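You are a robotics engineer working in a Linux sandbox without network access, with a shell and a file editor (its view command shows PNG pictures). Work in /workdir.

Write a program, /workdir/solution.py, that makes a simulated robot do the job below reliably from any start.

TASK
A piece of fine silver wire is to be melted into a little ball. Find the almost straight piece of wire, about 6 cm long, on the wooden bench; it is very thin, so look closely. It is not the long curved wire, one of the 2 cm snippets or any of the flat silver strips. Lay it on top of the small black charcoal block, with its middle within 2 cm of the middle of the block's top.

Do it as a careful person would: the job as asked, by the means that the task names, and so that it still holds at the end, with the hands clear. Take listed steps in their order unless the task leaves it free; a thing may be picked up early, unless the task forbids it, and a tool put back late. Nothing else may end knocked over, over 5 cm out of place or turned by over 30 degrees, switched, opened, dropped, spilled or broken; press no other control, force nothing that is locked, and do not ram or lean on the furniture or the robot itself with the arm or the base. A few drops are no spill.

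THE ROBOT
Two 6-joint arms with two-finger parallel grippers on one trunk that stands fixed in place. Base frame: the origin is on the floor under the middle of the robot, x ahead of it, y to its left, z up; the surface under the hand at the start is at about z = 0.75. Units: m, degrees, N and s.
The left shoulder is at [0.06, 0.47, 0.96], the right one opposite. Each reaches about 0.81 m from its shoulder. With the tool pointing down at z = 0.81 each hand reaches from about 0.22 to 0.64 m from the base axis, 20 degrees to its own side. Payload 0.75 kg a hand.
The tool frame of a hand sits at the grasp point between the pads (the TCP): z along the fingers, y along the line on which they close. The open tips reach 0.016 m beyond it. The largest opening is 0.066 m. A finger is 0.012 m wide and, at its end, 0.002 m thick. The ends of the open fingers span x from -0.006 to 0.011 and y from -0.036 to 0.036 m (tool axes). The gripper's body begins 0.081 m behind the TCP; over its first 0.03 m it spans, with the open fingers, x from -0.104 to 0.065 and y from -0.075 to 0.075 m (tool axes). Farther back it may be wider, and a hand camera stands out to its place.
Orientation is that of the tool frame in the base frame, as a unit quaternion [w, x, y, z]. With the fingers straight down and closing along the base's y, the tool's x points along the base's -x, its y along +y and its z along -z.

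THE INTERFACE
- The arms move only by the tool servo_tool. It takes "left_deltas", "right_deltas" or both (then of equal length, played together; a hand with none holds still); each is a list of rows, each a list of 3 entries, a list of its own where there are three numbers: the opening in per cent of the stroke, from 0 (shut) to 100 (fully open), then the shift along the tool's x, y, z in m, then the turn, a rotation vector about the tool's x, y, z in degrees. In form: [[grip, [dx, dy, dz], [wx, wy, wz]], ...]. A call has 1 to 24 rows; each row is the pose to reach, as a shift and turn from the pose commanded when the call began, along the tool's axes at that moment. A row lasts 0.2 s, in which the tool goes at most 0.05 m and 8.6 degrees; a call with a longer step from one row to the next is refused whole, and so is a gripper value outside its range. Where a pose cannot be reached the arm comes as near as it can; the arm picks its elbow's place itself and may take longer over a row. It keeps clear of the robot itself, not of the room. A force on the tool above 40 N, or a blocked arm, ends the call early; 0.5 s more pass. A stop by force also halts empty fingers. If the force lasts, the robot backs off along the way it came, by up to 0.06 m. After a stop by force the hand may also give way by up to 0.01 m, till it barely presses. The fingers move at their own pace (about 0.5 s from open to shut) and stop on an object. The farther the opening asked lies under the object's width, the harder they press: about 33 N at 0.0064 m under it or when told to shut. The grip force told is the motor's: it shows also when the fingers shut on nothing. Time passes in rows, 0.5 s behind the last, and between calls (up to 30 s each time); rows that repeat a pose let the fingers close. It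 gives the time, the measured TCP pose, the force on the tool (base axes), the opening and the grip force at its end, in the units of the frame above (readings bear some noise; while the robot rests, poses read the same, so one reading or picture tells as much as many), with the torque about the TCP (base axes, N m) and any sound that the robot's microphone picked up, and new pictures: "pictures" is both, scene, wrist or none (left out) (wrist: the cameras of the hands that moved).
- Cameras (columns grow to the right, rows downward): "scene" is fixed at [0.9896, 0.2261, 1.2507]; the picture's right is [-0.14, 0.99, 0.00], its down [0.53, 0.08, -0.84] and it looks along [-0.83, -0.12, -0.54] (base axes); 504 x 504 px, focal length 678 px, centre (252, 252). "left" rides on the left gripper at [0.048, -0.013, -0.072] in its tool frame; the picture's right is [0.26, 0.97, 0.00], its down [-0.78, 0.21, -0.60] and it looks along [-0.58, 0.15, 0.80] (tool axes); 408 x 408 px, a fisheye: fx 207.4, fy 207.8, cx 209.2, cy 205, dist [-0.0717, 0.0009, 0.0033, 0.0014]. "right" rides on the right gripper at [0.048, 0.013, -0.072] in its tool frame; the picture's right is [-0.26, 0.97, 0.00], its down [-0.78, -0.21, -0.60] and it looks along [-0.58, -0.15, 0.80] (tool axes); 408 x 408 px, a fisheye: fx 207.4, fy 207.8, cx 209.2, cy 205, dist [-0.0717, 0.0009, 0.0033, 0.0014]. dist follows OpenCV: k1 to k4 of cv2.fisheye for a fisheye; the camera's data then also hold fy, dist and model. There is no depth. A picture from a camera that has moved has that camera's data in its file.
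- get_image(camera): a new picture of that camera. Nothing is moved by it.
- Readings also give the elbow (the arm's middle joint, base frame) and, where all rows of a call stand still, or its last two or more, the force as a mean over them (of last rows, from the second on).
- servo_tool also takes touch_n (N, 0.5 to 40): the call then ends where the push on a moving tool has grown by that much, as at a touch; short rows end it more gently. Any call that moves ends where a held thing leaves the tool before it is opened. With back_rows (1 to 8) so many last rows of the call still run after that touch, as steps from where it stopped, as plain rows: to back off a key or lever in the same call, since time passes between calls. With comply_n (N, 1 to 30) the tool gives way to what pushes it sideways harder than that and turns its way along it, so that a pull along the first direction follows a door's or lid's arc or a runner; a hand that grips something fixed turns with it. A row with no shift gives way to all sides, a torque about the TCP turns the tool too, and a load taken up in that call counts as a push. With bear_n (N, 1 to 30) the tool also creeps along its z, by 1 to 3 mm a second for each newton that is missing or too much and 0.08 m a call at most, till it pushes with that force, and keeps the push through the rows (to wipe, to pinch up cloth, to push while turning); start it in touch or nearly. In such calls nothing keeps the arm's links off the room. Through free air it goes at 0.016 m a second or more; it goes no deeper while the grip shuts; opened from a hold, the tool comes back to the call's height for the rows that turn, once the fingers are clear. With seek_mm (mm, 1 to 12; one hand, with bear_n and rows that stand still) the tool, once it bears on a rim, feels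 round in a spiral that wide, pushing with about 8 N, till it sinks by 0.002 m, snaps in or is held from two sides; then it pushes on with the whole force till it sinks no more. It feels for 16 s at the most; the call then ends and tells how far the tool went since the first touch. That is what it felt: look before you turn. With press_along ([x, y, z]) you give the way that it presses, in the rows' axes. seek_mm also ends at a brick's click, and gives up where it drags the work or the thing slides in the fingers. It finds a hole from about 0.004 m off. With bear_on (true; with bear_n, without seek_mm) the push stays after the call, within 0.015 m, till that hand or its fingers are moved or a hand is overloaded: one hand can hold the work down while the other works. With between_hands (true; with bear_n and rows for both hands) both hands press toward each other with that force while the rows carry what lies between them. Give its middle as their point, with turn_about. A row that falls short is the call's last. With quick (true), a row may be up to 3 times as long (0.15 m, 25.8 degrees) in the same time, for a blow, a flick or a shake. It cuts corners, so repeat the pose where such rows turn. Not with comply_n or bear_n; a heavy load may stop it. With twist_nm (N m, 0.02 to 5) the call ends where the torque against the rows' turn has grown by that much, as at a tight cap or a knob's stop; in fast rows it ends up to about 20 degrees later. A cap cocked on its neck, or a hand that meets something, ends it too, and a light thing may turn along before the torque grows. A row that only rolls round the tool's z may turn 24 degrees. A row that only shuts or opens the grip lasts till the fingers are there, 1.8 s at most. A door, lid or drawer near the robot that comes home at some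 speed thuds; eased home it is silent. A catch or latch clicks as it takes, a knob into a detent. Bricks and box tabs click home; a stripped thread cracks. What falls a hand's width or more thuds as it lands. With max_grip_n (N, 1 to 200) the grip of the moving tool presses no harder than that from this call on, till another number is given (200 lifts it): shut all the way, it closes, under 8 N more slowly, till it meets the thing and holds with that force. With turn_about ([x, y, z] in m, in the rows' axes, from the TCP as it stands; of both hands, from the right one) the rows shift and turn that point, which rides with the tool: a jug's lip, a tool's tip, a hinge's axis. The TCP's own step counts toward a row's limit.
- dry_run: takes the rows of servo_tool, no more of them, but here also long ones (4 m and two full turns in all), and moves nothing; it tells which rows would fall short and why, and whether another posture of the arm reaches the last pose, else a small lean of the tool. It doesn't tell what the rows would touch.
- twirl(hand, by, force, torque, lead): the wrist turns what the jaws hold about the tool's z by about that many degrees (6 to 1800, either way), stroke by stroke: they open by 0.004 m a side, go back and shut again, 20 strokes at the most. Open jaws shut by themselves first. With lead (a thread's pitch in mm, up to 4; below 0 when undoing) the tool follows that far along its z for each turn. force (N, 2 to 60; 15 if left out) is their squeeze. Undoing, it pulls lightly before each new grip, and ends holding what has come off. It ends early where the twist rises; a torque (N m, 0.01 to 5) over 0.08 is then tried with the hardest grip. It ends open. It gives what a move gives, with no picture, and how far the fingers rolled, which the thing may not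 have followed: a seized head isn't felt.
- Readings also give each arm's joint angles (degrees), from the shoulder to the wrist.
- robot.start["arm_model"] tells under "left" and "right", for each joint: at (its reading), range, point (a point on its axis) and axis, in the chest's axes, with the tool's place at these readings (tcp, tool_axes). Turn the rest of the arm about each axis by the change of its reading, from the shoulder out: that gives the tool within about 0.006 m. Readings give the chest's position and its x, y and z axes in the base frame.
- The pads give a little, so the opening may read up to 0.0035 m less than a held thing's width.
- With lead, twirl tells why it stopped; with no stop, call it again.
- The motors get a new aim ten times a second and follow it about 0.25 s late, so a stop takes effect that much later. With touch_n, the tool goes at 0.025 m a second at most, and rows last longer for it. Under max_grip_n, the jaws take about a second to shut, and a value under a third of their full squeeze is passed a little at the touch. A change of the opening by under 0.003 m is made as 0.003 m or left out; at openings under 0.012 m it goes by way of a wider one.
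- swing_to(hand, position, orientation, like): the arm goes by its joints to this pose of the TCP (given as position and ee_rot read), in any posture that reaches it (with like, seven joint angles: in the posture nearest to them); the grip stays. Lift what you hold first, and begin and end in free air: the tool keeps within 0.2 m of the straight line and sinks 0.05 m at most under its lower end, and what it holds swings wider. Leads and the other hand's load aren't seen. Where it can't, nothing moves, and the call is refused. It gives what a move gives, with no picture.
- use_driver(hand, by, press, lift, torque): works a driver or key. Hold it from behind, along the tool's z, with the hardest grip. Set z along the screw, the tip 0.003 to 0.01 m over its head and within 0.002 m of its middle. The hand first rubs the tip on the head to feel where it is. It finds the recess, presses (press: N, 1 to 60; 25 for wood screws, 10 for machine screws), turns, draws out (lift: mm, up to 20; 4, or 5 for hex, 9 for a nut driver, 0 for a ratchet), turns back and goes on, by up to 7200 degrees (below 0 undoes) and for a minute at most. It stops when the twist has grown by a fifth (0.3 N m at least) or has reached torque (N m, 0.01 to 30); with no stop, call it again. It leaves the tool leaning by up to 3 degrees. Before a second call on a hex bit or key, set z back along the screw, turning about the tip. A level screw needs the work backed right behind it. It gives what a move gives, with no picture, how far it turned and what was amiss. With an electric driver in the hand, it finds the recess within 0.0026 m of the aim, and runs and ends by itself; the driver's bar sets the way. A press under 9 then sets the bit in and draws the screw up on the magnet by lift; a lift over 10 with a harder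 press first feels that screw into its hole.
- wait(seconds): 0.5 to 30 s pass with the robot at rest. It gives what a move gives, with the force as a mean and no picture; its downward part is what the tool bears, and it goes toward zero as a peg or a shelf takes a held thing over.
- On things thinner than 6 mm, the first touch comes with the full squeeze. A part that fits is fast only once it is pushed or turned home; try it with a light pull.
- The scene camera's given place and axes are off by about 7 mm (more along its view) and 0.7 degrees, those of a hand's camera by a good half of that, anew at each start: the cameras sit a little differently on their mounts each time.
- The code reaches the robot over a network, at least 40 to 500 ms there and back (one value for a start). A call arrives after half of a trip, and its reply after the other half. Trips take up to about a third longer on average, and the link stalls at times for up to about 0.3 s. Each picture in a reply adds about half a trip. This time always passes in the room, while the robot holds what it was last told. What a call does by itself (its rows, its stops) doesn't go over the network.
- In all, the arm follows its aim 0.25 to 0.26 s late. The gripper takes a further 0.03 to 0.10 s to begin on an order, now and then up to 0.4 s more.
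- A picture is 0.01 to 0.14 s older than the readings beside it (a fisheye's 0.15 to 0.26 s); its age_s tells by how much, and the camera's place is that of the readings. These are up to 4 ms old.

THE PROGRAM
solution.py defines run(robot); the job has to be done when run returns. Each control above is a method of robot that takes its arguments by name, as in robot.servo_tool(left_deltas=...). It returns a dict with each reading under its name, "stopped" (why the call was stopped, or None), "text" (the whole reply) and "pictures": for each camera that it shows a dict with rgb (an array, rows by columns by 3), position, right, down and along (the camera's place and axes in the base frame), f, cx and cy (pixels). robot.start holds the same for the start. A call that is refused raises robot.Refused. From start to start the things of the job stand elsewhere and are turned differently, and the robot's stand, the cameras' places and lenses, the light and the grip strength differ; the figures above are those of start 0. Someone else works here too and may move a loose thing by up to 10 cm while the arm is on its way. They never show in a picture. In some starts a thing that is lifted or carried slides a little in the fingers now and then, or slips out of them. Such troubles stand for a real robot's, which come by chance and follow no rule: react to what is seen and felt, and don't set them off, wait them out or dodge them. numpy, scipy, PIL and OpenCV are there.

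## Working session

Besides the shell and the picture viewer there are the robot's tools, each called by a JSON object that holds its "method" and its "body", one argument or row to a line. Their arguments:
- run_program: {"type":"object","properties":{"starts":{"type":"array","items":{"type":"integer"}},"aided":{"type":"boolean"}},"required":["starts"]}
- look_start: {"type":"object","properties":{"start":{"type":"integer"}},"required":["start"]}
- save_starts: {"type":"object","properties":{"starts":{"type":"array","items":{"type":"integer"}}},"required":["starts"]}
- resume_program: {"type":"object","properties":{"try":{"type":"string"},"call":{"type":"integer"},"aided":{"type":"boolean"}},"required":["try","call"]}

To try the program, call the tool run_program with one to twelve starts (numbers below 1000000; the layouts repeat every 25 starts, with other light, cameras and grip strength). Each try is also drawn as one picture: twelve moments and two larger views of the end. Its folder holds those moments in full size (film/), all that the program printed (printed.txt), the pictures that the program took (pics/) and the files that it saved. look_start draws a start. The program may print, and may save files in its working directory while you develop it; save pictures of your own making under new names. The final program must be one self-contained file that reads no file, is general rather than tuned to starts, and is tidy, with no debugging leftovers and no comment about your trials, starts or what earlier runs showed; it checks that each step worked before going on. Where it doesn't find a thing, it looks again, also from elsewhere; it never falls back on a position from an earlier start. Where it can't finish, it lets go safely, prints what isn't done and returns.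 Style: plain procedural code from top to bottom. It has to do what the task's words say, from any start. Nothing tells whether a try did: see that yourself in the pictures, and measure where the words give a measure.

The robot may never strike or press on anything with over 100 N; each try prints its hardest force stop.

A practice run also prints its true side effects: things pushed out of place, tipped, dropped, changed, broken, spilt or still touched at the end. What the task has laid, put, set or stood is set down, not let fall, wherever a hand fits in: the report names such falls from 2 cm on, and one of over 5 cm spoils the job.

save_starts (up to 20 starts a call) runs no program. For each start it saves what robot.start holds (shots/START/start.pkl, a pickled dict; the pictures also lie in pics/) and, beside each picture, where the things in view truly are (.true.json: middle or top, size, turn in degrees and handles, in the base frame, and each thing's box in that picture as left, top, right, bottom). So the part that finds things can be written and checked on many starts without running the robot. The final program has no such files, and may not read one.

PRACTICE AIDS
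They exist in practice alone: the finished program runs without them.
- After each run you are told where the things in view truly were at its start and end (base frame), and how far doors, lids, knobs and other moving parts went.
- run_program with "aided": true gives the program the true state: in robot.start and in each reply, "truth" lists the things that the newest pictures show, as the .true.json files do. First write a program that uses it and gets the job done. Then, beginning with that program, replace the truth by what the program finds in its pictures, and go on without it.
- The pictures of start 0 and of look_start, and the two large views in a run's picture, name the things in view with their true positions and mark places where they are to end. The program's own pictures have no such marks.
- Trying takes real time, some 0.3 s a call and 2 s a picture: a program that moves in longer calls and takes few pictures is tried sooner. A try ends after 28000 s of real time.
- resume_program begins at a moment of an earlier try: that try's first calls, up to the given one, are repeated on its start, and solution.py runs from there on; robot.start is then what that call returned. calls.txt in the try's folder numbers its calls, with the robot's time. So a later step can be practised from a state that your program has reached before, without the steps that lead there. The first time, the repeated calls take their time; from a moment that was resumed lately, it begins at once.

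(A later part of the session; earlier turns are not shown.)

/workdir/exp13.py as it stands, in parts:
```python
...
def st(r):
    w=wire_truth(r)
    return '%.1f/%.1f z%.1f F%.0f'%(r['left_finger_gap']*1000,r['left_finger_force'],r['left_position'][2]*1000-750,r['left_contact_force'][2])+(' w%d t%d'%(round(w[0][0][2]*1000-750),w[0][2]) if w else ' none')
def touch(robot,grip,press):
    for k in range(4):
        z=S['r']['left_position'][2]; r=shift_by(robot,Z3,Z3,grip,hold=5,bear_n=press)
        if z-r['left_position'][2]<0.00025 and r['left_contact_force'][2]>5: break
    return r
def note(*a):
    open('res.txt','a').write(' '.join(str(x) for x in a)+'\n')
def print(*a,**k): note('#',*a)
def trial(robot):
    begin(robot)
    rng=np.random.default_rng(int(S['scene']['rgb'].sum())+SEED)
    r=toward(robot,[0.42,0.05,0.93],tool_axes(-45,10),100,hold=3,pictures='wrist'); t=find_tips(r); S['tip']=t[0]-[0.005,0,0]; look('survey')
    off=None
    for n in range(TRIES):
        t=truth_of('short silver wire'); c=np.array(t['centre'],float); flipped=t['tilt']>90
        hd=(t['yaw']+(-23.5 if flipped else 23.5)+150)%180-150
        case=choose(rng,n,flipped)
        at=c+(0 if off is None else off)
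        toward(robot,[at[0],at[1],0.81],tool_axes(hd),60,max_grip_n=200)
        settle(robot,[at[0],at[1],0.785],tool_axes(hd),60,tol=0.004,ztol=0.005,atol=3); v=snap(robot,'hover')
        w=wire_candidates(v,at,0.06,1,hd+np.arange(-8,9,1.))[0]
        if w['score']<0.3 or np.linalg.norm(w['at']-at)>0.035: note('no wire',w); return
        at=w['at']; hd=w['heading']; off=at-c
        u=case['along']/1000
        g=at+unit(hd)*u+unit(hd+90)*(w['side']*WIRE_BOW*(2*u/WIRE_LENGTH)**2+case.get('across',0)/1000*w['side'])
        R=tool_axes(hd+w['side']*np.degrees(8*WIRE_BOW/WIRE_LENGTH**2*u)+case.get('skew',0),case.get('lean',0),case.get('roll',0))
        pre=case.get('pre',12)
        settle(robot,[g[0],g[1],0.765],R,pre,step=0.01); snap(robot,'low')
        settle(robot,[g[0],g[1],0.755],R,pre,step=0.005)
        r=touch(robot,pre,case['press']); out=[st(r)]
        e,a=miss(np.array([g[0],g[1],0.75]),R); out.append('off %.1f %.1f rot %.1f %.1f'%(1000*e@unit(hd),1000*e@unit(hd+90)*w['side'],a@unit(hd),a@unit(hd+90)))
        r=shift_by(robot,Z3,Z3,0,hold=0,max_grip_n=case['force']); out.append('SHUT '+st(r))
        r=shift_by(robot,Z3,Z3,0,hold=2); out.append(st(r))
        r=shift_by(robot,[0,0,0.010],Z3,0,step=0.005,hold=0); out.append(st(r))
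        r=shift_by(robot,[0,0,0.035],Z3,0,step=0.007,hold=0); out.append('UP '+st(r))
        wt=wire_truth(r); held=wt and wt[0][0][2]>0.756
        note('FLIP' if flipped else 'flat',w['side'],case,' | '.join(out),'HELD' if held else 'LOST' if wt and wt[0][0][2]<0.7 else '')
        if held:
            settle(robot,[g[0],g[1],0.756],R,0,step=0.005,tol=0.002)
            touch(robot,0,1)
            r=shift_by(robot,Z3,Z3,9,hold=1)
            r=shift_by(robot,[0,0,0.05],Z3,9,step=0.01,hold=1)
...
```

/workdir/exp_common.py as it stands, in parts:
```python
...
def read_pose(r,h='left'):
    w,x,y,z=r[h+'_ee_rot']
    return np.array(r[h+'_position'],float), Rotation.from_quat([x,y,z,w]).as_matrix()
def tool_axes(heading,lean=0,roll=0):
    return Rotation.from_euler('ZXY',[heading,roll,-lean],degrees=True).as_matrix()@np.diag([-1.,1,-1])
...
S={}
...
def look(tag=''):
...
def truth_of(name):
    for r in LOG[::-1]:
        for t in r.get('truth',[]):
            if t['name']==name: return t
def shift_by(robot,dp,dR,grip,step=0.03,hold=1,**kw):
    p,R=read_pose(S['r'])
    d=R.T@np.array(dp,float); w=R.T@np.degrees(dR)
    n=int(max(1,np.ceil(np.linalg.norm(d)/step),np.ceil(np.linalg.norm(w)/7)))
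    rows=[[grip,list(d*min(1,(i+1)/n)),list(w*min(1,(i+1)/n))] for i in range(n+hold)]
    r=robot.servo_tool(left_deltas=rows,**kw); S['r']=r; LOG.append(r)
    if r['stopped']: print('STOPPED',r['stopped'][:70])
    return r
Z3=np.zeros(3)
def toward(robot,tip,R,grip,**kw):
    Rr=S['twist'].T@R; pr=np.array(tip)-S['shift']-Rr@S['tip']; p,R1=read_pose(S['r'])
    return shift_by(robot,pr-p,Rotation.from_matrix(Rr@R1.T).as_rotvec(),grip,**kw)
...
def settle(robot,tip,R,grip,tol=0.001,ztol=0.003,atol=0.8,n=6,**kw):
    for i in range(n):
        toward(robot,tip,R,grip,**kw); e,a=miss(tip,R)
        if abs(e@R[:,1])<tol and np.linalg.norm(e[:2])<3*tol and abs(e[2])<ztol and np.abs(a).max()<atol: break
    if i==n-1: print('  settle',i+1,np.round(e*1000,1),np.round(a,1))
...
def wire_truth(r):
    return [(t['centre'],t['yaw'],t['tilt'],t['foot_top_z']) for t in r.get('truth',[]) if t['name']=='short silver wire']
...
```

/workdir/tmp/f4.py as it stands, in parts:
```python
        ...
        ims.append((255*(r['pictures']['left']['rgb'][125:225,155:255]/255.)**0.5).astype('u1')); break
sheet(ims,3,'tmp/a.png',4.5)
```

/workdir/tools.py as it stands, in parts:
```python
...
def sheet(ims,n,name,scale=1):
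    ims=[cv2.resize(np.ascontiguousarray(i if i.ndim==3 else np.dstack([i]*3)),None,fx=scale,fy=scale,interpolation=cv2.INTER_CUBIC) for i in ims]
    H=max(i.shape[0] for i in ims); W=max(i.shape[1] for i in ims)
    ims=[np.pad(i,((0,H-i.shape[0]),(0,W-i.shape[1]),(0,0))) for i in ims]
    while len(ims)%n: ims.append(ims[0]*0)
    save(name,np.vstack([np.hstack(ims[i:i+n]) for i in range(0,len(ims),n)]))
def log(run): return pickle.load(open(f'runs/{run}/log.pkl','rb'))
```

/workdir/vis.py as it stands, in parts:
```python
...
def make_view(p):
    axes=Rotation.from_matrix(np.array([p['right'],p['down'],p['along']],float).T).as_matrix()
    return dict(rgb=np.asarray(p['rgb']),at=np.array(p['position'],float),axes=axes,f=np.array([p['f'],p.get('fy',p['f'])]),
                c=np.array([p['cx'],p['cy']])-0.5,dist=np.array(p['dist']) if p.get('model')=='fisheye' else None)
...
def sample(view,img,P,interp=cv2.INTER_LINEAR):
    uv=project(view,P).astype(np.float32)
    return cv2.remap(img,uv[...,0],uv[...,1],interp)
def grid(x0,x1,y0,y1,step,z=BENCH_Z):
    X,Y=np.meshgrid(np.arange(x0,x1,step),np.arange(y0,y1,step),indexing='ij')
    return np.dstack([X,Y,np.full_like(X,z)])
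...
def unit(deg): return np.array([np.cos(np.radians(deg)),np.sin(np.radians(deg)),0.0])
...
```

```bash
cd /workdir; cat > show.sh <<'E'
for d in runs/$1_*; do echo "== ${d#runs/}"; grep -v '^#' $d/res.txt | sed -e "s/'//g" -e 's/[{}]//g' -e 's/: /=/g' -e 's/, / /g' -e 's/along=/a/; s/press=/p/; s/force=/f/' | cut -c1-220; done
E
bash show.sh 019
```

```text
== 019_start10
flat 1 a0 p1 f2 8.0/0.0 z17.0 F7 w0 t0 | off 3.0 1.1 rot -0.2 -0.4 | SHUT 0.6/2.2 z17.1 F6 w1 t20 | 0.6/1.4 z17.1 F6 w1 t19 | 0.0/0.6 z17.9 F0 w0 t0 | UP 0.0/0.0 z36.2 F-9 w0 t0 
flat -1 a14 p4 f2 8.2/0.0 z17.1 F10 w0 t0 | off 0.3 -1.1 rot 0.2 -0.4 | SHUT 0.8/1.1 z17.3 F6 w0 t0 | 0.8/1.4 z17.3 F8 w0 t0 | 0.8/1.6 z17.2 F-0 w0 t0 | UP 0.8/1.8 z34.7 F-9 w0 t0 
flat -1 a0 p1 f6 7.2/0.1 z16.9 F8 w0 t0 | off -0.9 0.5 rot -0.3 0.3 | SHUT 0.6/5.9 z17.0 F6 w0 t0 | 0.4/5.9 z17.2 F7 w0 t0 | 0.4/5.7 z17.3 F-0 w0 t0 | UP 0.0/0.0 z22.1 F0 w2 t117 
FLIP -1 a-21 p4 f6 8.4/1.1 z16.8 F11 w2 t117 | off -0.6 -0.6 rot 0.2 0.2 | SHUT 0.0/25.5 z18.4 F-0 w1 t4 | 0.0/25.8 z18.3 F-3 w0 t0 | 0.0/26.0 z18.4 F-9 w0 t0 | UP 0.0/25.6 z52.2 F-8 w0 t0 
flat -1 a21 p1 f6 8.0/0.1 z17.1 F7 w0 t0 | off 0.8 1.0 rot -0.2 -0.3 | SHUT 0.2/1.4 z17.3 F3 w1 t5 | 0.2/0.6 z17.6 F7 w0 t1 | 0.0/0.0 z17.6 F0 w2 t36 | UP 0.0/0.1 z33.7 F-9 w0 t0 
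flat -1 a21 p1 f6 7.8/0.1 z17.2 F6 w0 t0 | off -0.5 -0.5 rot -0.1 0.2 | SHUT 0.0/0.8 z17.2 F6 w0 t0 | 0.0/0.5 z17.2 F6 w0 t0 | 0.0/0.1 z17.2 F-2 w0 t0 | UP 0.0/0.1 z34.1 F-9 w0 t0 
flat -1 a-14 p4 f6 6.7/0.0 z17.1 F9 w0 t0 | off -0.2 -0.6 rot 0.1 -0.0 | SHUT 0.0/1.6 z17.3 F8 w-165 t157 | 0.0/1.6 z17.3 F8 w-750 t0 | 0.0/1.8 z17.2 F0 w-750 t0 | UP 0.0/1.4 z35.9 F-9 w-750 t0 LOST
gone [([1.026 -1.559 0.0] 56.0 0 [0.0 0.001])]
== 019_start13
flat 1 a0 p1 f6 7.8/0.0 z15.7 F7 w0 t0 | off 3.3 0.0 rot 0.2 -0.2 | SHUT 0.3/1.7 z16.6 F8 w0 t1 | 0.0/1.1 z16.6 F7 w0 t1 | 0.0/0.0 z16.6 F-3 w0 t1 | UP 0.0/0.0 z37.0 F-8 w0 t0 
no wire score=0.5363005995750427 at=array([0.46624139 0.12565681 0.75      ]) heading=np.float64(-72.5) side=-1 on=0.582382321357727 beyond=0.05466127395629883
== 019_start2
flat 1 a0 p4 f6 7.7/0.1 z18.8 F10 w0 t0 | off 0.5 0.3 rot -0.1 -0.2 | SHUT 0.6/3.7 z18.8 F7 w1 t20 | 0.6/3.1 z18.8 F7 w1 t19 | 0.3/2.9 z19.4 F-1 w1 t23 | UP 0.0/0.1 z22.1 F0 w2 t63 
flat 1 a0 p1 f2 8.0/0.1 z19.0 F8 w0 t0 | off -0.9 -0.5 rot -0.0 -0.0 | SHUT 0.0/0.0 z18.9 F6 w-741 t31 | 0.0/0.1 z18.9 F6 w-750 t0 | 0.0/0.1 z19.2 F-1 w-750 t0 | UP 0.0/0.2 z42.8 F-9 w-750 t0 LOST
gone [([1.313 0.706 0.0] -170.0 0 [0.0 0.001])]
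== 019_start27
flat 1 a0 p1 f6 8.0/0.1 z18.6 F8 w0 t0 | off 1.3 0.2 rot 0.1 -0.3 | SHUT 0.2/0.6 z19.1 F9 w2 t66 | 0.2/0.2 z19.2 F9 w2 t66 | 0.0/0.0 z19.6 F-2 w2 t69 | UP 0.0/0.0 z41.4 F-10 w2 t63 
flat 1 a21 p1 f2 7.8/0.1 z18.8 F7 w0 t0 | off 0.6 0.3 rot 0.2 -0.3 | SHUT 0.2/0.8 z19.3 F7 w4 t71 | 0.0/0.7 z19.4 F7 w4 t69 | 0.0/0.1 z19.7 F-1 w4 t73 | UP 0.0/0.1 z40.0 F-8 w2 t63 
flat 1 a-7 p4 f2 8.0/0.3 z18.9 F10 w0 t0 | off -2.5 -0.9 rot 0.1 0.4 | SHUT 0.5/0.2 z18.7 F8 w1 t20 | 0.7/1.4 z18.7 F9 w1 t20 | 0.5/0.8 z19.3 F-2 w0 t1 | UP 0.2/0.1 z41.8 F-9 w0 t180 
FLIP -1 a-7 p4 f2 8.5/0.7 z18.7 F9 w0 t180 | off -0.1 -0.8 rot 0.1 -0.2 | SHUT 0.0/20.1 z19.4 F11 w1 t175 | 0.0/20.5 z19.3 F9 w1 t175 | 0.0/21.1 z19.6 F-2 w0 t180 | UP 0.0/20.6 z42.6 F-9 w0 t180 
FLIP -1 a-21 p1 f6 8.0/0.0 z19.0 F8 w0 t180 | off -2.0 0.9 rot -0.1 0.3 | SHUT 0.0/0.2 z18.9 F7 w-750 t0 | 0.0/0.0 z18.9 F7 w-750 t0 | 0.0/0.0 z19.2 F-3 w-750 t0 | UP 0.0/0.1 z45.2 F-9 w-750 t0 LOST
gone [([0.308 0.039 0.0] -73.0 0 [0.0 0.001])]
== 019_start3
flat 1 a0 p4 f6 8.0/0.2 z16.5 F9 w0 t0 | off 2.8 0.5 rot 0.3 -1.2 | SHUT 0.6/1.3 z16.4 F7 w1 t20 | 0.6/1.9 z16.4 F7 w1 t20 | 0.2/0.7 z16.9 F7 w2 t40 | UP 0.2/0.0 z32.0 F-8 w2 t63 
flat 1 a7 p4 f6 8.2/0.2 z16.3 F9 w0 t0 | off -0.5 0.2 rot 0.0 0.4 | SHUT 0.4/0.1 z17.1 F0 w0 t0 | 0.4/0.1 z17.4 F-1 w0 t0 | 0.4/0.0 z20.6 F-3 w0 t0 | UP 0.4/0.1 z43.9 F-8 w0 t0 
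flat 1 a21 p4 f2 8.7/0.0 z16.4 F10 w0 t0 | off 0.4 0.1 rot -0.0 -0.2 | SHUT 0.0/25.3 z16.2 F8 w-695 t91 | 0.0/25.6 z16.2 F8 w-750 t0 | 0.0/25.6 z16.3 F0 w-750 t0 | UP 0.0/26.1 z31.8 F-8 w-750 t0 LOST
gone [([0.325 0.028 0.0] -167.0 0 [0.0 0.001])]
== 019_start35
flat -1 a0 p1 f6 7.7/0.1 z17.3 F8 w0 t0 | off 0.4 -0.2 rot 0.0 0.2 | SHUT 0.0/1.7 z18.0 F3 w0 t0 | 0.0/0.8 z18.1 F1 w0 t0 | 0.0/0.0 z18.3 F-7 w0 t0 | UP 0.0/0.0 z47.2 F-10 w0 t0 
flat -1 a14 p1 f6 7.7/0.0 z17.2 F8 w0 t0 | off 1.7 0.1 rot -0.0 -0.1 | SHUT 0.0/0.7 z17.9 F8 w0 t0 | 0.0/0.7 z18.0 F7 w0 t0 | 0.0/0.1 z18.1 F-3 w0 t0 | UP 0.0/0.0 z37.9 F-9 w0 t0 
flat -1 a-14 p4 f6 7.9/0.0 z17.3 F9 w0 t0 | off 1.5 -0.8 rot 0.1 -0.5 | SHUT 0.2/0.8 z17.8 F9 w0 t0 | 0.2/1.0 z17.9 F9 w0 t0 | 0.0/0.0 z18.0 F1 w0 t0 | UP 0.0/0.0 z36.9 F-8 w0 t0 
flat 1 a-7 p1 f2 7.9/0.0 z17.0 F7 w0 t0 | off -0.2 -0.9 rot 0.0 -0.1 | SHUT 0.5/2.3 z16.9 F8 w1 t23 | 0.5/2.3 z16.9 F8 w1 t22 | 0.0/0.1 z17.7 F2 w1 t3 | UP 0.0/0.1 z38.7 F-9 w0 t0 
flat 1 a0 p1 f6 7.9/0.0 z17.3 F7 w0 t0 | off -0.4 -1.2 rot -0.2 0.3 | SHUT 0.5/1.9 z17.0 F8 w0 t0 | 0.5/2.5 z17.0 F7 w0 t0 | 0.5/2.4 z17.4 F-3 w4 t24 | UP 0.5/2.5 z37.9 F-10 w24 t24 HELD
flat 1 a0 p4 f2 8.4/0.1 z17.0 F10 w0 t0 | off 0.9 0.2 rot 0.2 -0.3 | SHUT 1.7/2.8 z17.1 F9 w0 t0 | 1.4/2.0 z17.1 F8 w0 t0 | 0.7/0.1 z17.3 F-0 w-110 t178 | UP 0.7/0.1 z35.4 F-8 w-750 t0 LOST
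gone [([0.39 0.125 0.0] -52.0 0 [0.0 0.001])]
== 019_start38
flat 1 a0 p1 f6 8.3/0.6 z15.8 F7 w0 t0 | off 0.4 0.3 rot 0.1 -0.1 | SHUT 0.6/0.9 z15.8 F6 w0 t0 | 0.6/0.4 z15.8 F6 w0 t0 | 0.6/1.2 z15.9 F-2 w0 t0 | UP 0.6/0.1 z36.2 F-8 w0 t0 
flat 1 a-14 p4 f2 7.4/1.1 z15.8 F10 w0 t0 | off 0.8 0.4 rot -0.0 0.1 | SHUT 0.0/1.7 z16.5 F8 w0 t2 | 0.0/0.9 z16.5 F9 w0 t2 | 0.0/0.1 z16.5 F-1 w0 t1 | UP 0.0/0.1 z36.6 F-8 w0 t0 
flat 1 a14 p4 f6 8.3/0.8 z15.7 F10 w0 t0 | off 2.5 -0.1 rot 0.4 -0.3 | SHUT 0.0/22.4 z16.5 F9 w0 t2 | 0.0/23.3 z16.5 F8 w0 t2 | 0.0/22.9 z16.7 F-1 w0 t1 | UP 0.0/22.7 z34.1 F-9 w0 t0 
flat 1 a-14 p4 f2 8.6/1.5 z15.8 F9 w0 t0 | off -0.2 0.6 rot 0.0 0.1 | SHUT 8.6/2.2 z15.8 F9 w0 t0 | 8.6/1.7 z15.8 F8 w0 t0 | 0.0/22.9 z16.4 F-1 w0 t0 | UP 0.0/22.9 z35.3 F-8 w0 t0 
flat 1 a-21 p1 f6 7.7/0.1 z15.9 F6 w0 t0 | off -1.5 -0.5 rot -0.1 0.4 | SHUT 0.0/0.1 z16.5 F9 w0 t1 | 0.0/0.1 z16.5 F8 w0 t0 | 0.0/0.2 z16.4 F-3 w0 t2 | UP 0.0/0.0 z39.2 F-8 w0 t0 
flat 1 a0 p1 f6 8.3/1.1 z15.8 F8 w0 t0 | off 1.9 2.4 rot 0.2 -0.4 | SHUT 0.6/0.9 z15.8 F6 w1 t21 | 0.6/0.1 z15.8 F5 w1 t21 | 0.6/0.4 z15.8 F-2 w1 t22 | UP 0.6/0.0 z35.9 F-9 w-750 t180 LOST
gone [([2.56 1.114 0.0] 33.0 180 [0.0 0.001])]
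== 019_start53
flat 1 a0 p1 f6 8.1/0.4 z16.2 F8 w0 t0 | off -0.5 0.6 rot -0.2 0.1 | SHUT 0.7/1.6 z16.3 F6 w1 t20 | 0.7/1.2 z16.3 F6 w1 t20 | 0.2/0.0 z16.9 F1 w2 t65 | UP 0.2/0.0 z35.2 F-8 w2 t62 
flat 1 a-21 p4 f6 8.6/0.6 z16.2 F9 w0 t0 | off 0.9 -0.4 rot 0.0 -0.3 | SHUT 0.0/25.7 z17.1 F8 w0 t1 | 0.0/25.6 z17.1 F8 w0 t1 | 0.0/26.4 z16.9 F-1 w0 t0 | UP 0.0/25.9 z35.5 F-9 w0 t0 
flat 1 a-14 p1 f2 8.1/0.7 z16.3 F8 w0 t0 | off -1.4 -0.0 rot -0.0 0.2 | SHUT 0.3/0.5 z16.4 F4 w0 t0 | 0.3/0.3 z16.4 F4 w0 t0 | 0.2/0.0 z17.1 F-0 w0 t0 | UP 0.2/0.0 z36.7 F-9 w0 t0 
flat 1 a0 p4 f2 8.4/0.1 z16.2 F10 w0 t0 | off 2.6 -0.5 rot -0.1 -0.5 | SHUT 0.0/26.1 z16.9 F9 w1 t5 | 0.0/26.3 z16.9 F9 w1 t5 | 0.0/25.4 z17.0 F0 w0 t0 | UP 0.0/25.8 z32.6 F-9 w0 t0 
flat 1 a21 p1 f6 8.0/0.0 z16.3 F7 w0 t0 | off 2.1 0.5 rot 0.0 -0.7 | SHUT 0.0/0.1 z16.7 F8 w1 t3 | 0.0/0.0 z16.8 F8 w0 t0 | 0.1/0.1 z17.0 F-0 w0 t0 | UP 0.0/0.0 z31.5 F-9 w0 t0 
flat 1 a0 p1 f2 8.0/0.1 z16.1 F6 w0 t0 | off 1.4 0.7 rot -0.1 -0.1 | SHUT 0.6/1.4 z16.2 F6 w0 t0 | 0.6/2.2 z16.2 F7 w1 t5 | 0.6/2.7 z16.1 F-1 w1 t20 | UP 0.0/0.0 z28.5 F0 w0 t0 
flat 1 a0 p4 f6 8.0/0.0 z16.1 F9 w0 t0 | off -0.5 0.2 rot 0.0 -0.3 | SHUT 0.0/0.0 z16.7 F8 w2 t70 | 0.0/0.0 z16.7 F9 w2 t70 | 0.0/0.4 z16.8 F-1 w2 t68 | UP 0.0/0.1 z32.0 F-9 w2 t62 
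flat 1 a-7 p4 f6 8.0/0.1 z16.1 F9 w0 t0 | off -0.0 0.1 rot -0.1 0.0 | SHUT 0.2/0.6 z16.3 F9 w0 t3 | 0.2/1.1 z16.4 F8 w0 t2 | 0.2/0.6 z16.5 F2 w0 t1 | UP 0.0/0.0 z32.9 F-8 w0 t0 
flat 1 a0 p4 f6 7.8/0.0 z16.0 F9 w0 t0 | off -1.0 1.0 rot 0.0 0.4 | SHUT 0.6/2.3 z16.2 F7 w0 t0 | 0.6/3.1 z16.2 F8 w0 t0 | 0.6/2.8 z16.2 F0 w0 t0 | UP 0.0/0.1 z23.4 F0 w0 t0 
flat 1 a21 p1 f6 7.9/0.2 z16.0 F8 w0 t0 | off 1.4 1.0 rot -0.1 -0.2 | SHUT 0.0/0.7 z16.4 F8 w0 t1 | 0.0/0.4 z16.5 F8 w0 t1 | 0.0/0.1 z16.8 F-0 w0 t0 | UP 0.0/0.1 z33.3 F-8 w0 t0 
== 019_start57
flat 1 a0 p4 f6 8.2/0.3 z14.9 F14 w0 t0 | off -1.1 0.3 rot 0.2 0.3 | SHUT 1.4/4.1 z14.6 F15 w0 t0 | 1.4/4.3 z14.6 F15 w0 t0 | 0.5/1.3 z15.0 F1 w1 t20 | UP 0.2/0.1 z41.8 F-9 w2 t62 
flat 1 a-14 p4 f6 8.4/0.1 z14.8 F15 w0 t0 | off -0.8 -0.0 rot 0.2 -0.1 | SHUT 2.4/5.4 z14.8 F14 w0 t0 | 2.2/4.3 z14.8 F14 w0 t0 | 0.0/25.5 z20.0 F3 w0 t0 | UP 0.0/25.5 z41.5 F-11 w0 t0 
flat 1 a-14 p1 f2 8.2/0.4 z15.2 F6 w0 t0 | off 2.0 0.7 rot 0.2 -0.4 | SHUT 0.7/1.0 z15.0 F4 w1 t24 | 0.7/1.0 z15.0 F6 w1 t24 | 0.5/0.4 z15.8 F-7 w2 t67 | UP 0.5/0.0 z45.8 F-10 w0 t0 
flat 1 a0 p4 f2 8.9/0.1 z14.8 F13 w0 t0 | off -2.2 -0.2 rot 0.0 0.4 | SHUT 2.9/3.7 z14.8 F17 w0 t0 | 2.9/3.5 z14.8 F16 w0 t0 | 0.0/26.0 z15.6 F-1 w0 t2 | UP 0.0/26.2 z40.5 F-10 w0 t0 
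flat 1 a0 p4 f6 7.9/0.0 z14.9 F13 w0 t0 | off -0.9 -0.3 rot -0.1 0.1 | SHUT 1.7/4.9 z14.9 F13 w0 t0 | 1.4/4.9 z14.9 F13 w0 t0 | 0.2/0.5 z15.4 F-0 w2 t67 | UP 0.0/0.0 z40.5 F-9 w0 t0 
flat 1 a7 p1 f6 8.2/1.1 z14.9 F9 w0 t0 | off -0.1 0.2 rot 0.0 0.4 | SHUT 0.5/1.0 z15.1 F7 w1 t20 | 0.5/0.4 z15.1 F7 w1 t19 | 0.2/0.1 z15.7 F-4 w0 t0 | UP 0.2/0.0 z45.0 F-9 w0 t0 
flat 1 a7 p1 f2 8.6/0.3 z15.1 F9 w0 t0 | off 2.7 1.3 rot 0.2 -0.4 | SHUT 1.9/1.7 z14.8 F9 w0 t0 | 1.9/1.4 z14.8 F9 w0 t0 | 0.0/26.2 z15.9 F-2 w0 t0 | UP 0.0/26.0 z44.0 F-9 w0 t0 
flat 1 a-7 p4 f2 7.9/0.1 z14.9 F15 w0 t0 | off 1.1 0.7 rot 0.1 -0.2 | SHUT 0.2/0.9 z15.5 F14 w0 t1 | 0.2/0.8 z15.6 F14 w0 t1 | 0.0/0.0 z15.7 F-3 w0 t1 | UP 0.0/0.1 z42.4 F-9 w0 t0 
flat 1 a14 p1 f6 7.9/0.0 z14.7 F8 w0 t0 | off -1.6 -1.5 rot -0.2 0.2 | SHUT 0.5/1.5 z15.5 F9 w0 t2 | 0.5/1.2 z15.5 F7 w0 t2 | 0.0/0.5 z15.7 F-3 w0 t0 | UP 0.0/0.0 z44.1 F-10 w0 t0 
flat 1 a0 p4 f2 7.7/0.1 z14.9 F12 w0 t0 | off 0.2 0.4 rot -0.2 0.1 | SHUT 0.0/1.1 z15.5 F12 w0 t1 | 0.0/0.9 z15.5 F12 w0 t1 | 0.0/0.1 z15.9 F-4 w0 t0 | UP 0.0/0.0 z43.6 F-9 w0 t0 
== 019_start7
flat 1 a0 p1 f2 8.0/0.6 z14.9 F8 w0 t0 | off -0.7 0.5 rot -0.3 0.0 | SHUT 0.7/1.5 z15.1 F7 w3 t20 | 0.7/1.9 z15.1 F7 w3 t20 | 0.7/1.3 z15.1 F-6 w3 t20 | UP 0.7/1.5 z44.4 F-8 w33 t19 HELD
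flat 1 a-14 p4 f6 9.0/0.7 z14.9 F10 w0 t0 | off -0.0 -0.2 rot -0.1 0.0 | SHUT 0.0/25.6 z15.6 F12 w0 t1 | 0.0/25.9 z15.6 F12 w0 t1 | 0.0/25.6 z15.6 F-4 w0 t0 | UP 0.0/25.6 z42.0 F-10 w0 t0 
flat 1 a14 p4 f6 8.0/0.1 z15.0 F10 w0 t0 | off 3.0 0.2 rot 0.1 -0.5 | SHUT 0.2/0.7 z15.3 F11 w0 t1 | 0.2/0.5 z15.4 F11 w0 t1 | 0.0/0.1 z18.6 F0 w0 t0 | UP 0.0/0.1 z40.2 F-11 w0 t0 
flat 1 a0 p1 f2 8.0/0.1 z14.9 F8 w0 t0 | off 0.5 -0.1 rot 0.1 0.0 | SHUT 0.2/0.0 z15.6 F8 w0 t2 | 0.2/0.0 z15.6 F9 w0 t3 | 0.2/0.0 z15.7 F-4 w2 t65 | UP 0.2/0.1 z44.4 F-10 w2 t47 
flat 1 a0 p1 f6 8.5/0.1 z15.0 F9 w0 t0 | off -1.4 -0.3 rot -0.3 0.1 | SHUT 0.0/31.0 z15.0 F8 w0 t0 | 0.0/31.7 z15.0 F7 w3 t20 | 0.0/32.0 z15.0 F-6 w3 t19 | UP 0.0/32.4 z45.0 F-9 w33 t19 HELD
flat 1 a7 p4 f6 8.3/0.4 z14.6 F11 w0 t0 | off 1.1 -0.0 rot -0.2 0.0 | SHUT 0.7/1.1 z14.8 F13 w-31 t3 | 0.7/1.6 z14.8 F12 w-31 t3 | 0.5/0.0 z14.9 F-3 w-31 t3 | UP 0.5/0.1 z41.9 F-10 w-31 t3 
no wire score=0.22301962971687317 at=array([0.3654551  0.22622598 0.75      ]) heading=np.float64(-72.5) side=-1 on=0.3180038630962372 beyond=0.09026303887367249
== 019_start8
flat 1 a0 p4 f6 7.5/0.0 z14.7 F8 w0 t0 | off 0.0 -0.4 rot 0.1 -0.0 | SHUT 0.0/1.8 z15.3 F8 w0 t1 | 0.0/1.6 z15.3 F9 w0 t1 | 0.0/0.1 z15.3 F1 w0 t3 | UP 0.0/0.0 z30.4 F-7 w0 t0 
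flat 1 a0 p4 f6 7.5/0.0 z14.9 F9 w0 t0 | off -0.1 0.4 rot -0.3 0.0 | SHUT 0.5/4.4 z14.7 F8 w1 t19 | 0.5/4.1 z14.7 F7 w1 t19 | 0.0/1.7 z15.4 F1 w2 t74 | UP 0.0/0.1 z15.6 F1 w2 t69 
FLIP -1 a-7 p4 f2 8.3/1.0 z14.8 F7 w0 t180 | off 1.2 -2.7 rot 0.3 -0.4 | SHUT 0.8/0.6 z14.9 F7 w1 t174 | 0.8/0.1 z14.9 F6 w1 t159 | 0.8/0.1 z14.9 F-0 w0 t180 | UP 0.8/0.1 z31.1 F-8 w0 t180 
FLIP -1 a21 p1 f2 7.3/0.1 z14.4 F7 w0 t180 | off 1.1 0.4 rot 0.2 -0.1 | SHUT 0.0/0.7 z14.9 F7 w4 t72 | 0.0/0.5 z14.9 F7 w4 t72 | 0.0/0.5 z15.2 F-1 w4 t109 | UP 0.0/0.0 z32.2 F-6 w0 t180 
FLIP -1 a-7 p1 f2 8.3/0.0 z14.9 F9 w0 t180 | off 2.4 -2.3 rot 0.5 -0.7 | SHUT 0.5/0.8 z14.9 F7 w0 t180 | 0.5/1.1 z14.9 F8 w0 t180 | 0.5/0.0 z14.9 F-1 w0 t180 | UP 0.5/0.0 z32.7 F-7 w0 t180 
FLIP -1 a21 p1 f6 8.8/0.9 z14.5 F7 w0 t180 | off 1.7 0.0 rot 0.2 -0.2 | SHUT 0.0/26.1 z15.0 F6 w1 t175 | 0.0/25.8 z15.1 F6 w1 t175 | 0.0/25.8 z15.4 F-1 w0 t180 | UP 0.0/25.8 z30.7 F-7 w0 t180 
FLIP -1 a-21 p1 f2 7.8/0.1 z15.1 F7 w0 t180 | off -2.4 0.5 rot -0.3 0.6 | SHUT 0.0/0.3 z15.4 F6 w1 t175 | 0.0/0.9 z15.5 F5 w1 t175 | 0.0/0.2 z15.7 F-2 w0 t180 | UP 0.0/0.1 z35.8 F-7 w0 t180 
FLIP -1 a21 p1 f6 8.1/0.0 z14.6 F7 w0 t180 | off 0.8 -0.0 rot 0.3 -0.3 | SHUT 0.5/1.0 z14.7 F6 w1 t166 | 0.5/1.3 z14.6 F5 w2 t163 | 0.3/0.1 z16.5 F1 w0 t180 | UP 0.3/0.2 z32.5 F-8 w0 t180 
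FLIP -1 a21 p4 f2 8.3/0.0 z14.8 F8 w0 t180 | off 0.8 -0.4 rot 0.1 -0.1 | SHUT 0.5/0.4 z14.6 F7 w0 t180 | 0.5/0.1 z14.6 F7 w1 t176 | 0.5/0.1 z14.5 F2 w0 t180 | UP 0.8/0.2 z28.7 F-7 w17 t157 HELD
FLIP -1 a0 p4 f2 8.8/1.0 z14.5 F8 w0 t180 | off 1.7 -0.7 rot 0.2 -0.6 | SHUT 2.3/2.7 z14.5 F8 w0 t180 | 2.3/1.9 z14.5 F8 w0 t180 | 1.8/0.0 z14.9 F-1 w0 t180 | UP 0.0/25.8 z31.8 F-8 w0 t180 
== 019_start82
flat 1 a0 p4 f2 8.3/0.9 z15.0 F10 w0 t0 | off 1.0 1.3 rot 0.3 -0.3 | SHUT 0.7/0.4 z15.0 F9 w1 t22 | 0.7/0.6 z15.0 F9 w1 t22 | 0.5/0.3 z15.6 F-4 w0 t1 | UP 0.5/0.0 z43.7 F-9 w0 t0 
flat 1 a7 p1 f6 7.0/0.3 z15.0 F10 w0 t0 | off 2.1 0.1 rot 0.1 -0.2 | SHUT 0.2/6.6 z15.0 F9 w7 t20 | 0.2/6.0 z15.0 F9 w7 t20 | 0.2/6.2 z15.4 F-5 w7 t19 | UP 0.2/6.3 z43.5 F-11 w35 t19 HELD
flat 1 a-21 p4 f2 8.5/0.0 z15.1 F8 w0 t0 | off 0.2 1.1 rot 0.1 -0.1 | SHUT 0.0/25.3 z15.1 F6 w0 t0 | 0.0/25.8 z15.1 F6 w0 t0 | 0.0/25.9 z15.1 F-7 w0 t0 | UP 0.0/25.8 z45.1 F-9 w0 t0 
flat -1 a14 p1 f6 8.3/0.5 z14.9 F9 w0 t0 | off 0.9 -0.1 rot 0.2 -0.2 | SHUT 0.0/25.6 z15.6 F10 w1 t7 | 0.0/25.9 z15.5 F10 w1 t4 | 0.0/26.0 z15.7 F-4 w0 t0 | UP 0.0/26.3 z44.8 F-9 w0 t0 
flat -1 a21 p4 f2 8.6/2.5 z14.9 F12 w0 t0 | off 0.0 -0.7 rot 0.1 0.0 | SHUT 8.8/3.0 z14.8 F13 w0 t0 | 8.8/3.2 z14.8 F13 w0 t0 | 0.7/0.2 z15.3 F-0 w0 t0 | UP 0.7/0.1 z43.7 F-10 w0 t0 
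flat -1 a7 p1 f2 7.4/0.2 z14.9 F8 w0 t0 | off 0.1 -0.2 rot 0.1 0.2 | SHUT 0.4/5.6 z14.9 F6 w0 t0 | 0.4/5.1 z14.9 F6 w0 t0 | 0.4/4.9 z15.0 F-7 w3 t19 | UP 0.4/5.1 z44.3 F-9 w32 t20 HELD
flat -1 a14 p1 f2 7.0/0.2 z15.1 F8 w0 t0 | off 1.2 0.8 rot -0.0 -0.1 | SHUT 0.4/7.6 z15.1 F8 w3 t24 | 0.4/7.9 z15.1 F8 w3 t24 | 0.4/7.5 z14.9 F-6 w3 t26 | UP 0.4/7.8 z43.7 F-9 w32 t26 HELD
```

```bash
cd /workdir; ls runs/019_start7/pics | head -8; python - <<'E'
from tools import *
L=log('019_start7')
r=[r for r in L if r.get('tag')=='low'][0]
print(r['truth'][:3]); print({k:v for k,v in r['pictures']['left'].items() if k!='rgb'}); print(r['text'][:1500])
E
cat runs/019_start7/pics/0*_left.json | head -c 900
```

```text
000_left.json
000_left.png
000_right.json
000_right.png
000_scene.json
000_scene.png
002_scene.json
002_scene.png
[{'name': 'short silver wire', 'centre': [0.337, 0.201, 0.75], 'size': [0.054, 0.024, 0.001], 'yaw': -90.0, 'tilt': 0, 'foot_top_z': [0.75, 0.751]}, {'name': 'charcoal block', 'centre': [0.495, 0.158, 0.76], 'size': [0.07, 0.034, 0.02], 'yaw': 25.0, 'tilt': 0, 'foot_top_z': [0.75, 0.77]}, {'name': 'fourth silver bezel strip bend', 'centre': [0.358, 0.241, 0.752], 'moves': 'turns', 'axis': [0.76, 0.65, 0.0], 'pivot': [0.355, 0.247, 0.751], 'now': 0.0, 'shut_open': [0.0, 80.0]}]
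{'position': array([0.2994, 0.2283, 0.8492]), 'right': array([0.8026, 0.5959, 0.0277]), 'down': array([ 0.4486, -0.6335,  0.6303]), 'along': array([ 0.3932, -0.4934, -0.7758]), 'f': 207.4, 'cx': 209.2, 'cy': 205.0, 'fy': 207.8, 'dist': array([-0.0717,  0.0009,  0.0033,  0.0014]), 'model': 'fisheye', 'age_s': 0.19}
clock: 16.6
left_position: [0.3335, 0.1876, 0.7787]
left_ee_rot: [0.025, 0.562, 0.827, 0.006]
left_contact_force: [-1.7, 0.4, 4.9]
left_torque: [0.29, 0.17, -0.06]
left_finger_gap: 0.008
left_finger_force: 0.1
left_joint angles: [46.6, 26.1, 0.0, 112.5, -2.2, 38.8, -20.1]
left_elbow: [0.1879, 0.335, 1.2032]
right_position: [0.3001, -0.3808, 1.0461]
right_ee_rot: [-0.004, 0.0, 1.0, 0.007]
right_contact_force: [6.0, 2.7, 1.6]
right_torque: [-0.02, -0.08, -0.01]
right_finger_gap: 0.066
right_finger_force: 0.1
right_joint angles: [19.7, -19.2, 0.0, 112.5, 0.9, 87.0, 19.6]
right_elbow: [0.02, -0.484, 1.2629]
left joints allow a turn about the tool's z of: [150.0, -190.0]
chest position: [-0.0, 0.0, 0.96]
chest axes: [[1.0, 0.0, 0.0], [0.0, 1.0, 0.0], [0.0, 0.0, 1.0]]
{"position": [0.3441, 0.4101, 1.04], "right": [-0.256, 0.9666, 0.0031], "down": [0.7825, 0.2053, 0.5879], "along": [0.5676, 0.1529, -0.809], "f": 207.4, "cx": 209.2, "cy": 205.0, "fy": 207.8, "dist": [-0.0717, 0.0009, 0.0033, 0.0014], "model": "fisheye", "age_s": 0.208}{"position": [0.3708, 0.0809, 1.0082], "right": [0.495, 0.8684, -0.0301], "down": [0.6146, -0.3255, 0.7185], "along": [0.6142, -0.3742, -0.6948], "f": 207.4, "cx": 209.2, "cy": 205.0, "fy": 207.8, "dist": [-0.0717, 0.0009, 0.0033, 0.0014], "model": "fisheye", "age_s": 0.195}{"position": [0.2974, 0.227, 0.8721], "right": [0.784, 0.6203, 0.0246], "down": [0.4704, -0.6195, 0.6284], "along": [0.405, -0.4811, -0.7775], "f": 207.4, "cx": 209.2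, "cy": 205.0, "fy": 207.8, "dist": [-0.0717, 0.0009, 0.0033, 0.0014], "model": "fisheye", "age_s": 0.205}{"position": [0.2994, 0.2283, 0.8492], "right": [0.8026, 0.5959, 0.0277], "down": [
```

```bash
cd /workdir; cat > tmp/f5.py <<'E'
import sys; sys.path.insert(0,'.')
from tools import *
import vis
ims=[]
for run in ('019_start8','019_start10'):
    L=log(run)
    r=[r for r in L if r.get('tag')=='survey'][0]
    v=vis.make_view(r['pictures']['left']); v.update(r['view'])
    P=vis.grid(0.16,0.68,-0.2,0.36,0.0008)[::-1,::-1]
    im=vis.sample(v,v['rgb'],P,cv2.INTER_CUBIC); im=(255*(im/255.)**0.75).astype('u1')
    for k in np.arange(0.2,0.68,0.1): i=int((0.68-k)/0.0008); im[i,::8]=(255,0,0); cv2.putText(im,'%.1f'%k,(2,i),0,0.5,(255,255,0))
    for k in np.arange(-0.1,0.36,0.1): j=int((0.36-k)/0.0008); im[::8,j]=(255,0,0); cv2.putText(im,'%.1f'%k,(j,12),0,0.5,(255,255,0))
    ims.append(im)
sheet(ims,2,'tmp/a.png',1)
E
python tmp/f5.py
```

```text
(no output)
```

View /workdir/tmp/a.png

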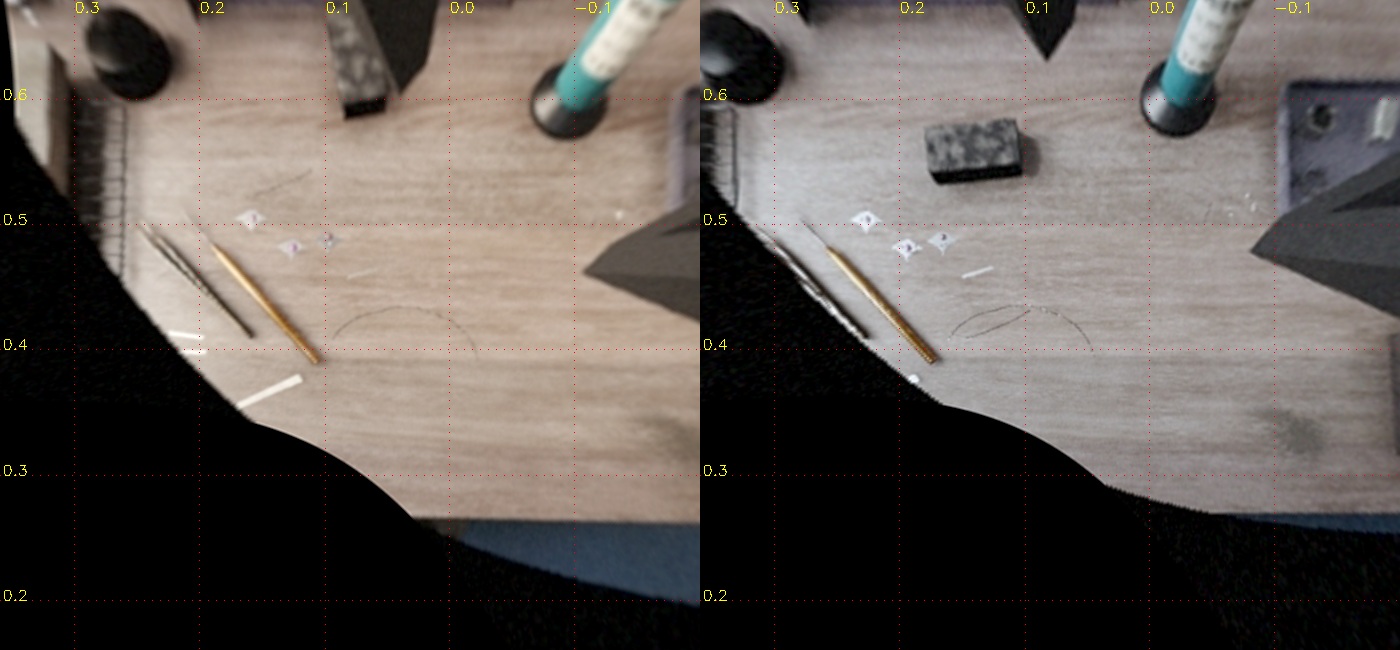

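```bash
cd /workdir; python - <<'E'
s=open('exp13.py').read()
s=s.replace("case=choose(rng,n,flipped)","case=choose(rng,n,flipped,tuple(truth_of('charcoal block')['centre'][:2]))\n        lean=case.get('lean',0); S['tip']=corner-([0.005,0,0] if abs(lean)<2 else [0,0,0] if lean>0 else [0.01,0,0])")
s=s.replace("S['tip']=t[0]-[0.005,0,0]; look('survey')","S['tip']=corner=t[0]; look('survey')")
s=s.replace("toward(robot,[at[0],at[1],0.81],tool_axes(hd),60,max_grip_n=200)\n        settle(robot,[at[0],at[1],0.785],tool_axes(hd),60,","toward(robot,[at[0],at[1],0.81],tool_axes(hd,lean),60,max_grip_n=200)\n        settle(robot,[at[0],at[1],0.785],tool_axes(hd,lean),60,")
s=s.replace("""        r=shift_by(robot,Z3,Z3,0,hold=0,max_grip_n=case['force'])""","""        if case.get('push'):
            for k,d in enumerate(case['push']):
                r=shift_by(robot,unit(hd+90)*d/1000,Z3,pre,step=case['step']/1000,hold=1,bear_n=1); w=wire_truth(r)
                out.append('%s %s %s z%.1f F%.0f'%(np.round((np.array(w[0][0])-r['left_position'])[:2]@np.array([unit(hd),unit(hd+90)])[:,:2].T*1000),w[0][1],w[0][2],r['left_position'][2]*1000-750,r['left_contact_force'][2]) if w else 'none')
                if w and w[0][0][2]<0.74: note('LOST',out); return
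            note('PUSH',case,' | '.join(out))
            shift_by(robot,[0,0,0.04],Z3,pre,step=0.01); continue
        r=shift_by(robot,Z3,Z3,0,hold=0,max_grip_n=case['force'])""")
s=s.replace("""        r=shift_by(robot,Z3,Z3,0,hold=2); out.append(st(r))
""","""        if case.get('post'):
            r=shift_by(robot,Z3,Z3,0,hold=6,bear_n=case['post'],press_along=list(read_pose(r)[1].T@[0,0,-1.])); out.append('POST '+st(r))
            r=shift_by(robot,Z3,Z3,0,hold=6,bear_n=1,press_along=list(read_pose(r)[1].T@[0,0,-1.])); out.append(st(r))
        else: r=shift_by(robot,Z3,Z3,0,hold=2); out.append(st(r))
""")
s=s.replace("hold=5,bear_n=press)","hold=5,bear_n=press,press_along=list(read_pose(S['r'])[1].T@[0,0,-1.]))")
s=s.replace("def print(*a,**k): note('#',*a)","def print(*a,**k): note('#',*a)\nnp.set_printoptions(legacy='1.25')")
open('exp14.py','w').write(s)
c=open('exp_common.py').read()
c=c.replace("""    n=int(max(1,np.ceil(np.linalg.norm(d)/step),np.ceil(np.linalg.norm(w)/7)))
    rows=[[grip,list(d*min(1,(i+1)/n)),list(w*min(1,(i+1)/n))] for i in range(n+hold)]
    r=robot.servo_tool(left""","""    n=int(max(1,np.ceil(np.linalg.norm(d)/step),np.ceil(np.linalg.norm(w)/8)))
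    rows=[[grip,list(d*min(1,(i+1)/n)),list(w*min(1,(i+1)/n))] for i in range(n+hold)][:24]
    r=robot.servo_tool(left""")
open('exp_common.py','w').write(c)
E
cat > cases.py <<'E'
SEED=2; TRIES=10
def choose(rng,n,flipped,key):
    if abs(key[0]-0.495)<0.003: return dict(along=0,press=1,pre=int(rng.choice([12,18])),push=[20,-30,30,-30,30,-30,10] if n%2 else [-20,30,-30,30,-30,30,-10],step=int(rng.choice([2,5])))
    if abs(key[0]-0.613)<0.003: return dict(along=int(rng.choice([0,7,-7])),press=1,force=6,lean=int(rng.choice([48,48,35])))
    return dict(along=int(rng.choice([0,0,4,-4])),press=1,force=6,post=int(rng.choice([12,25])),lean=int(rng.choice([0,0,5])))
E
cat vis.py exp_common.py cases.py exp14.py > solution.py; python -c "import ast;ast.parse(open('solution.py').read())"
```

```text
(no output)
```

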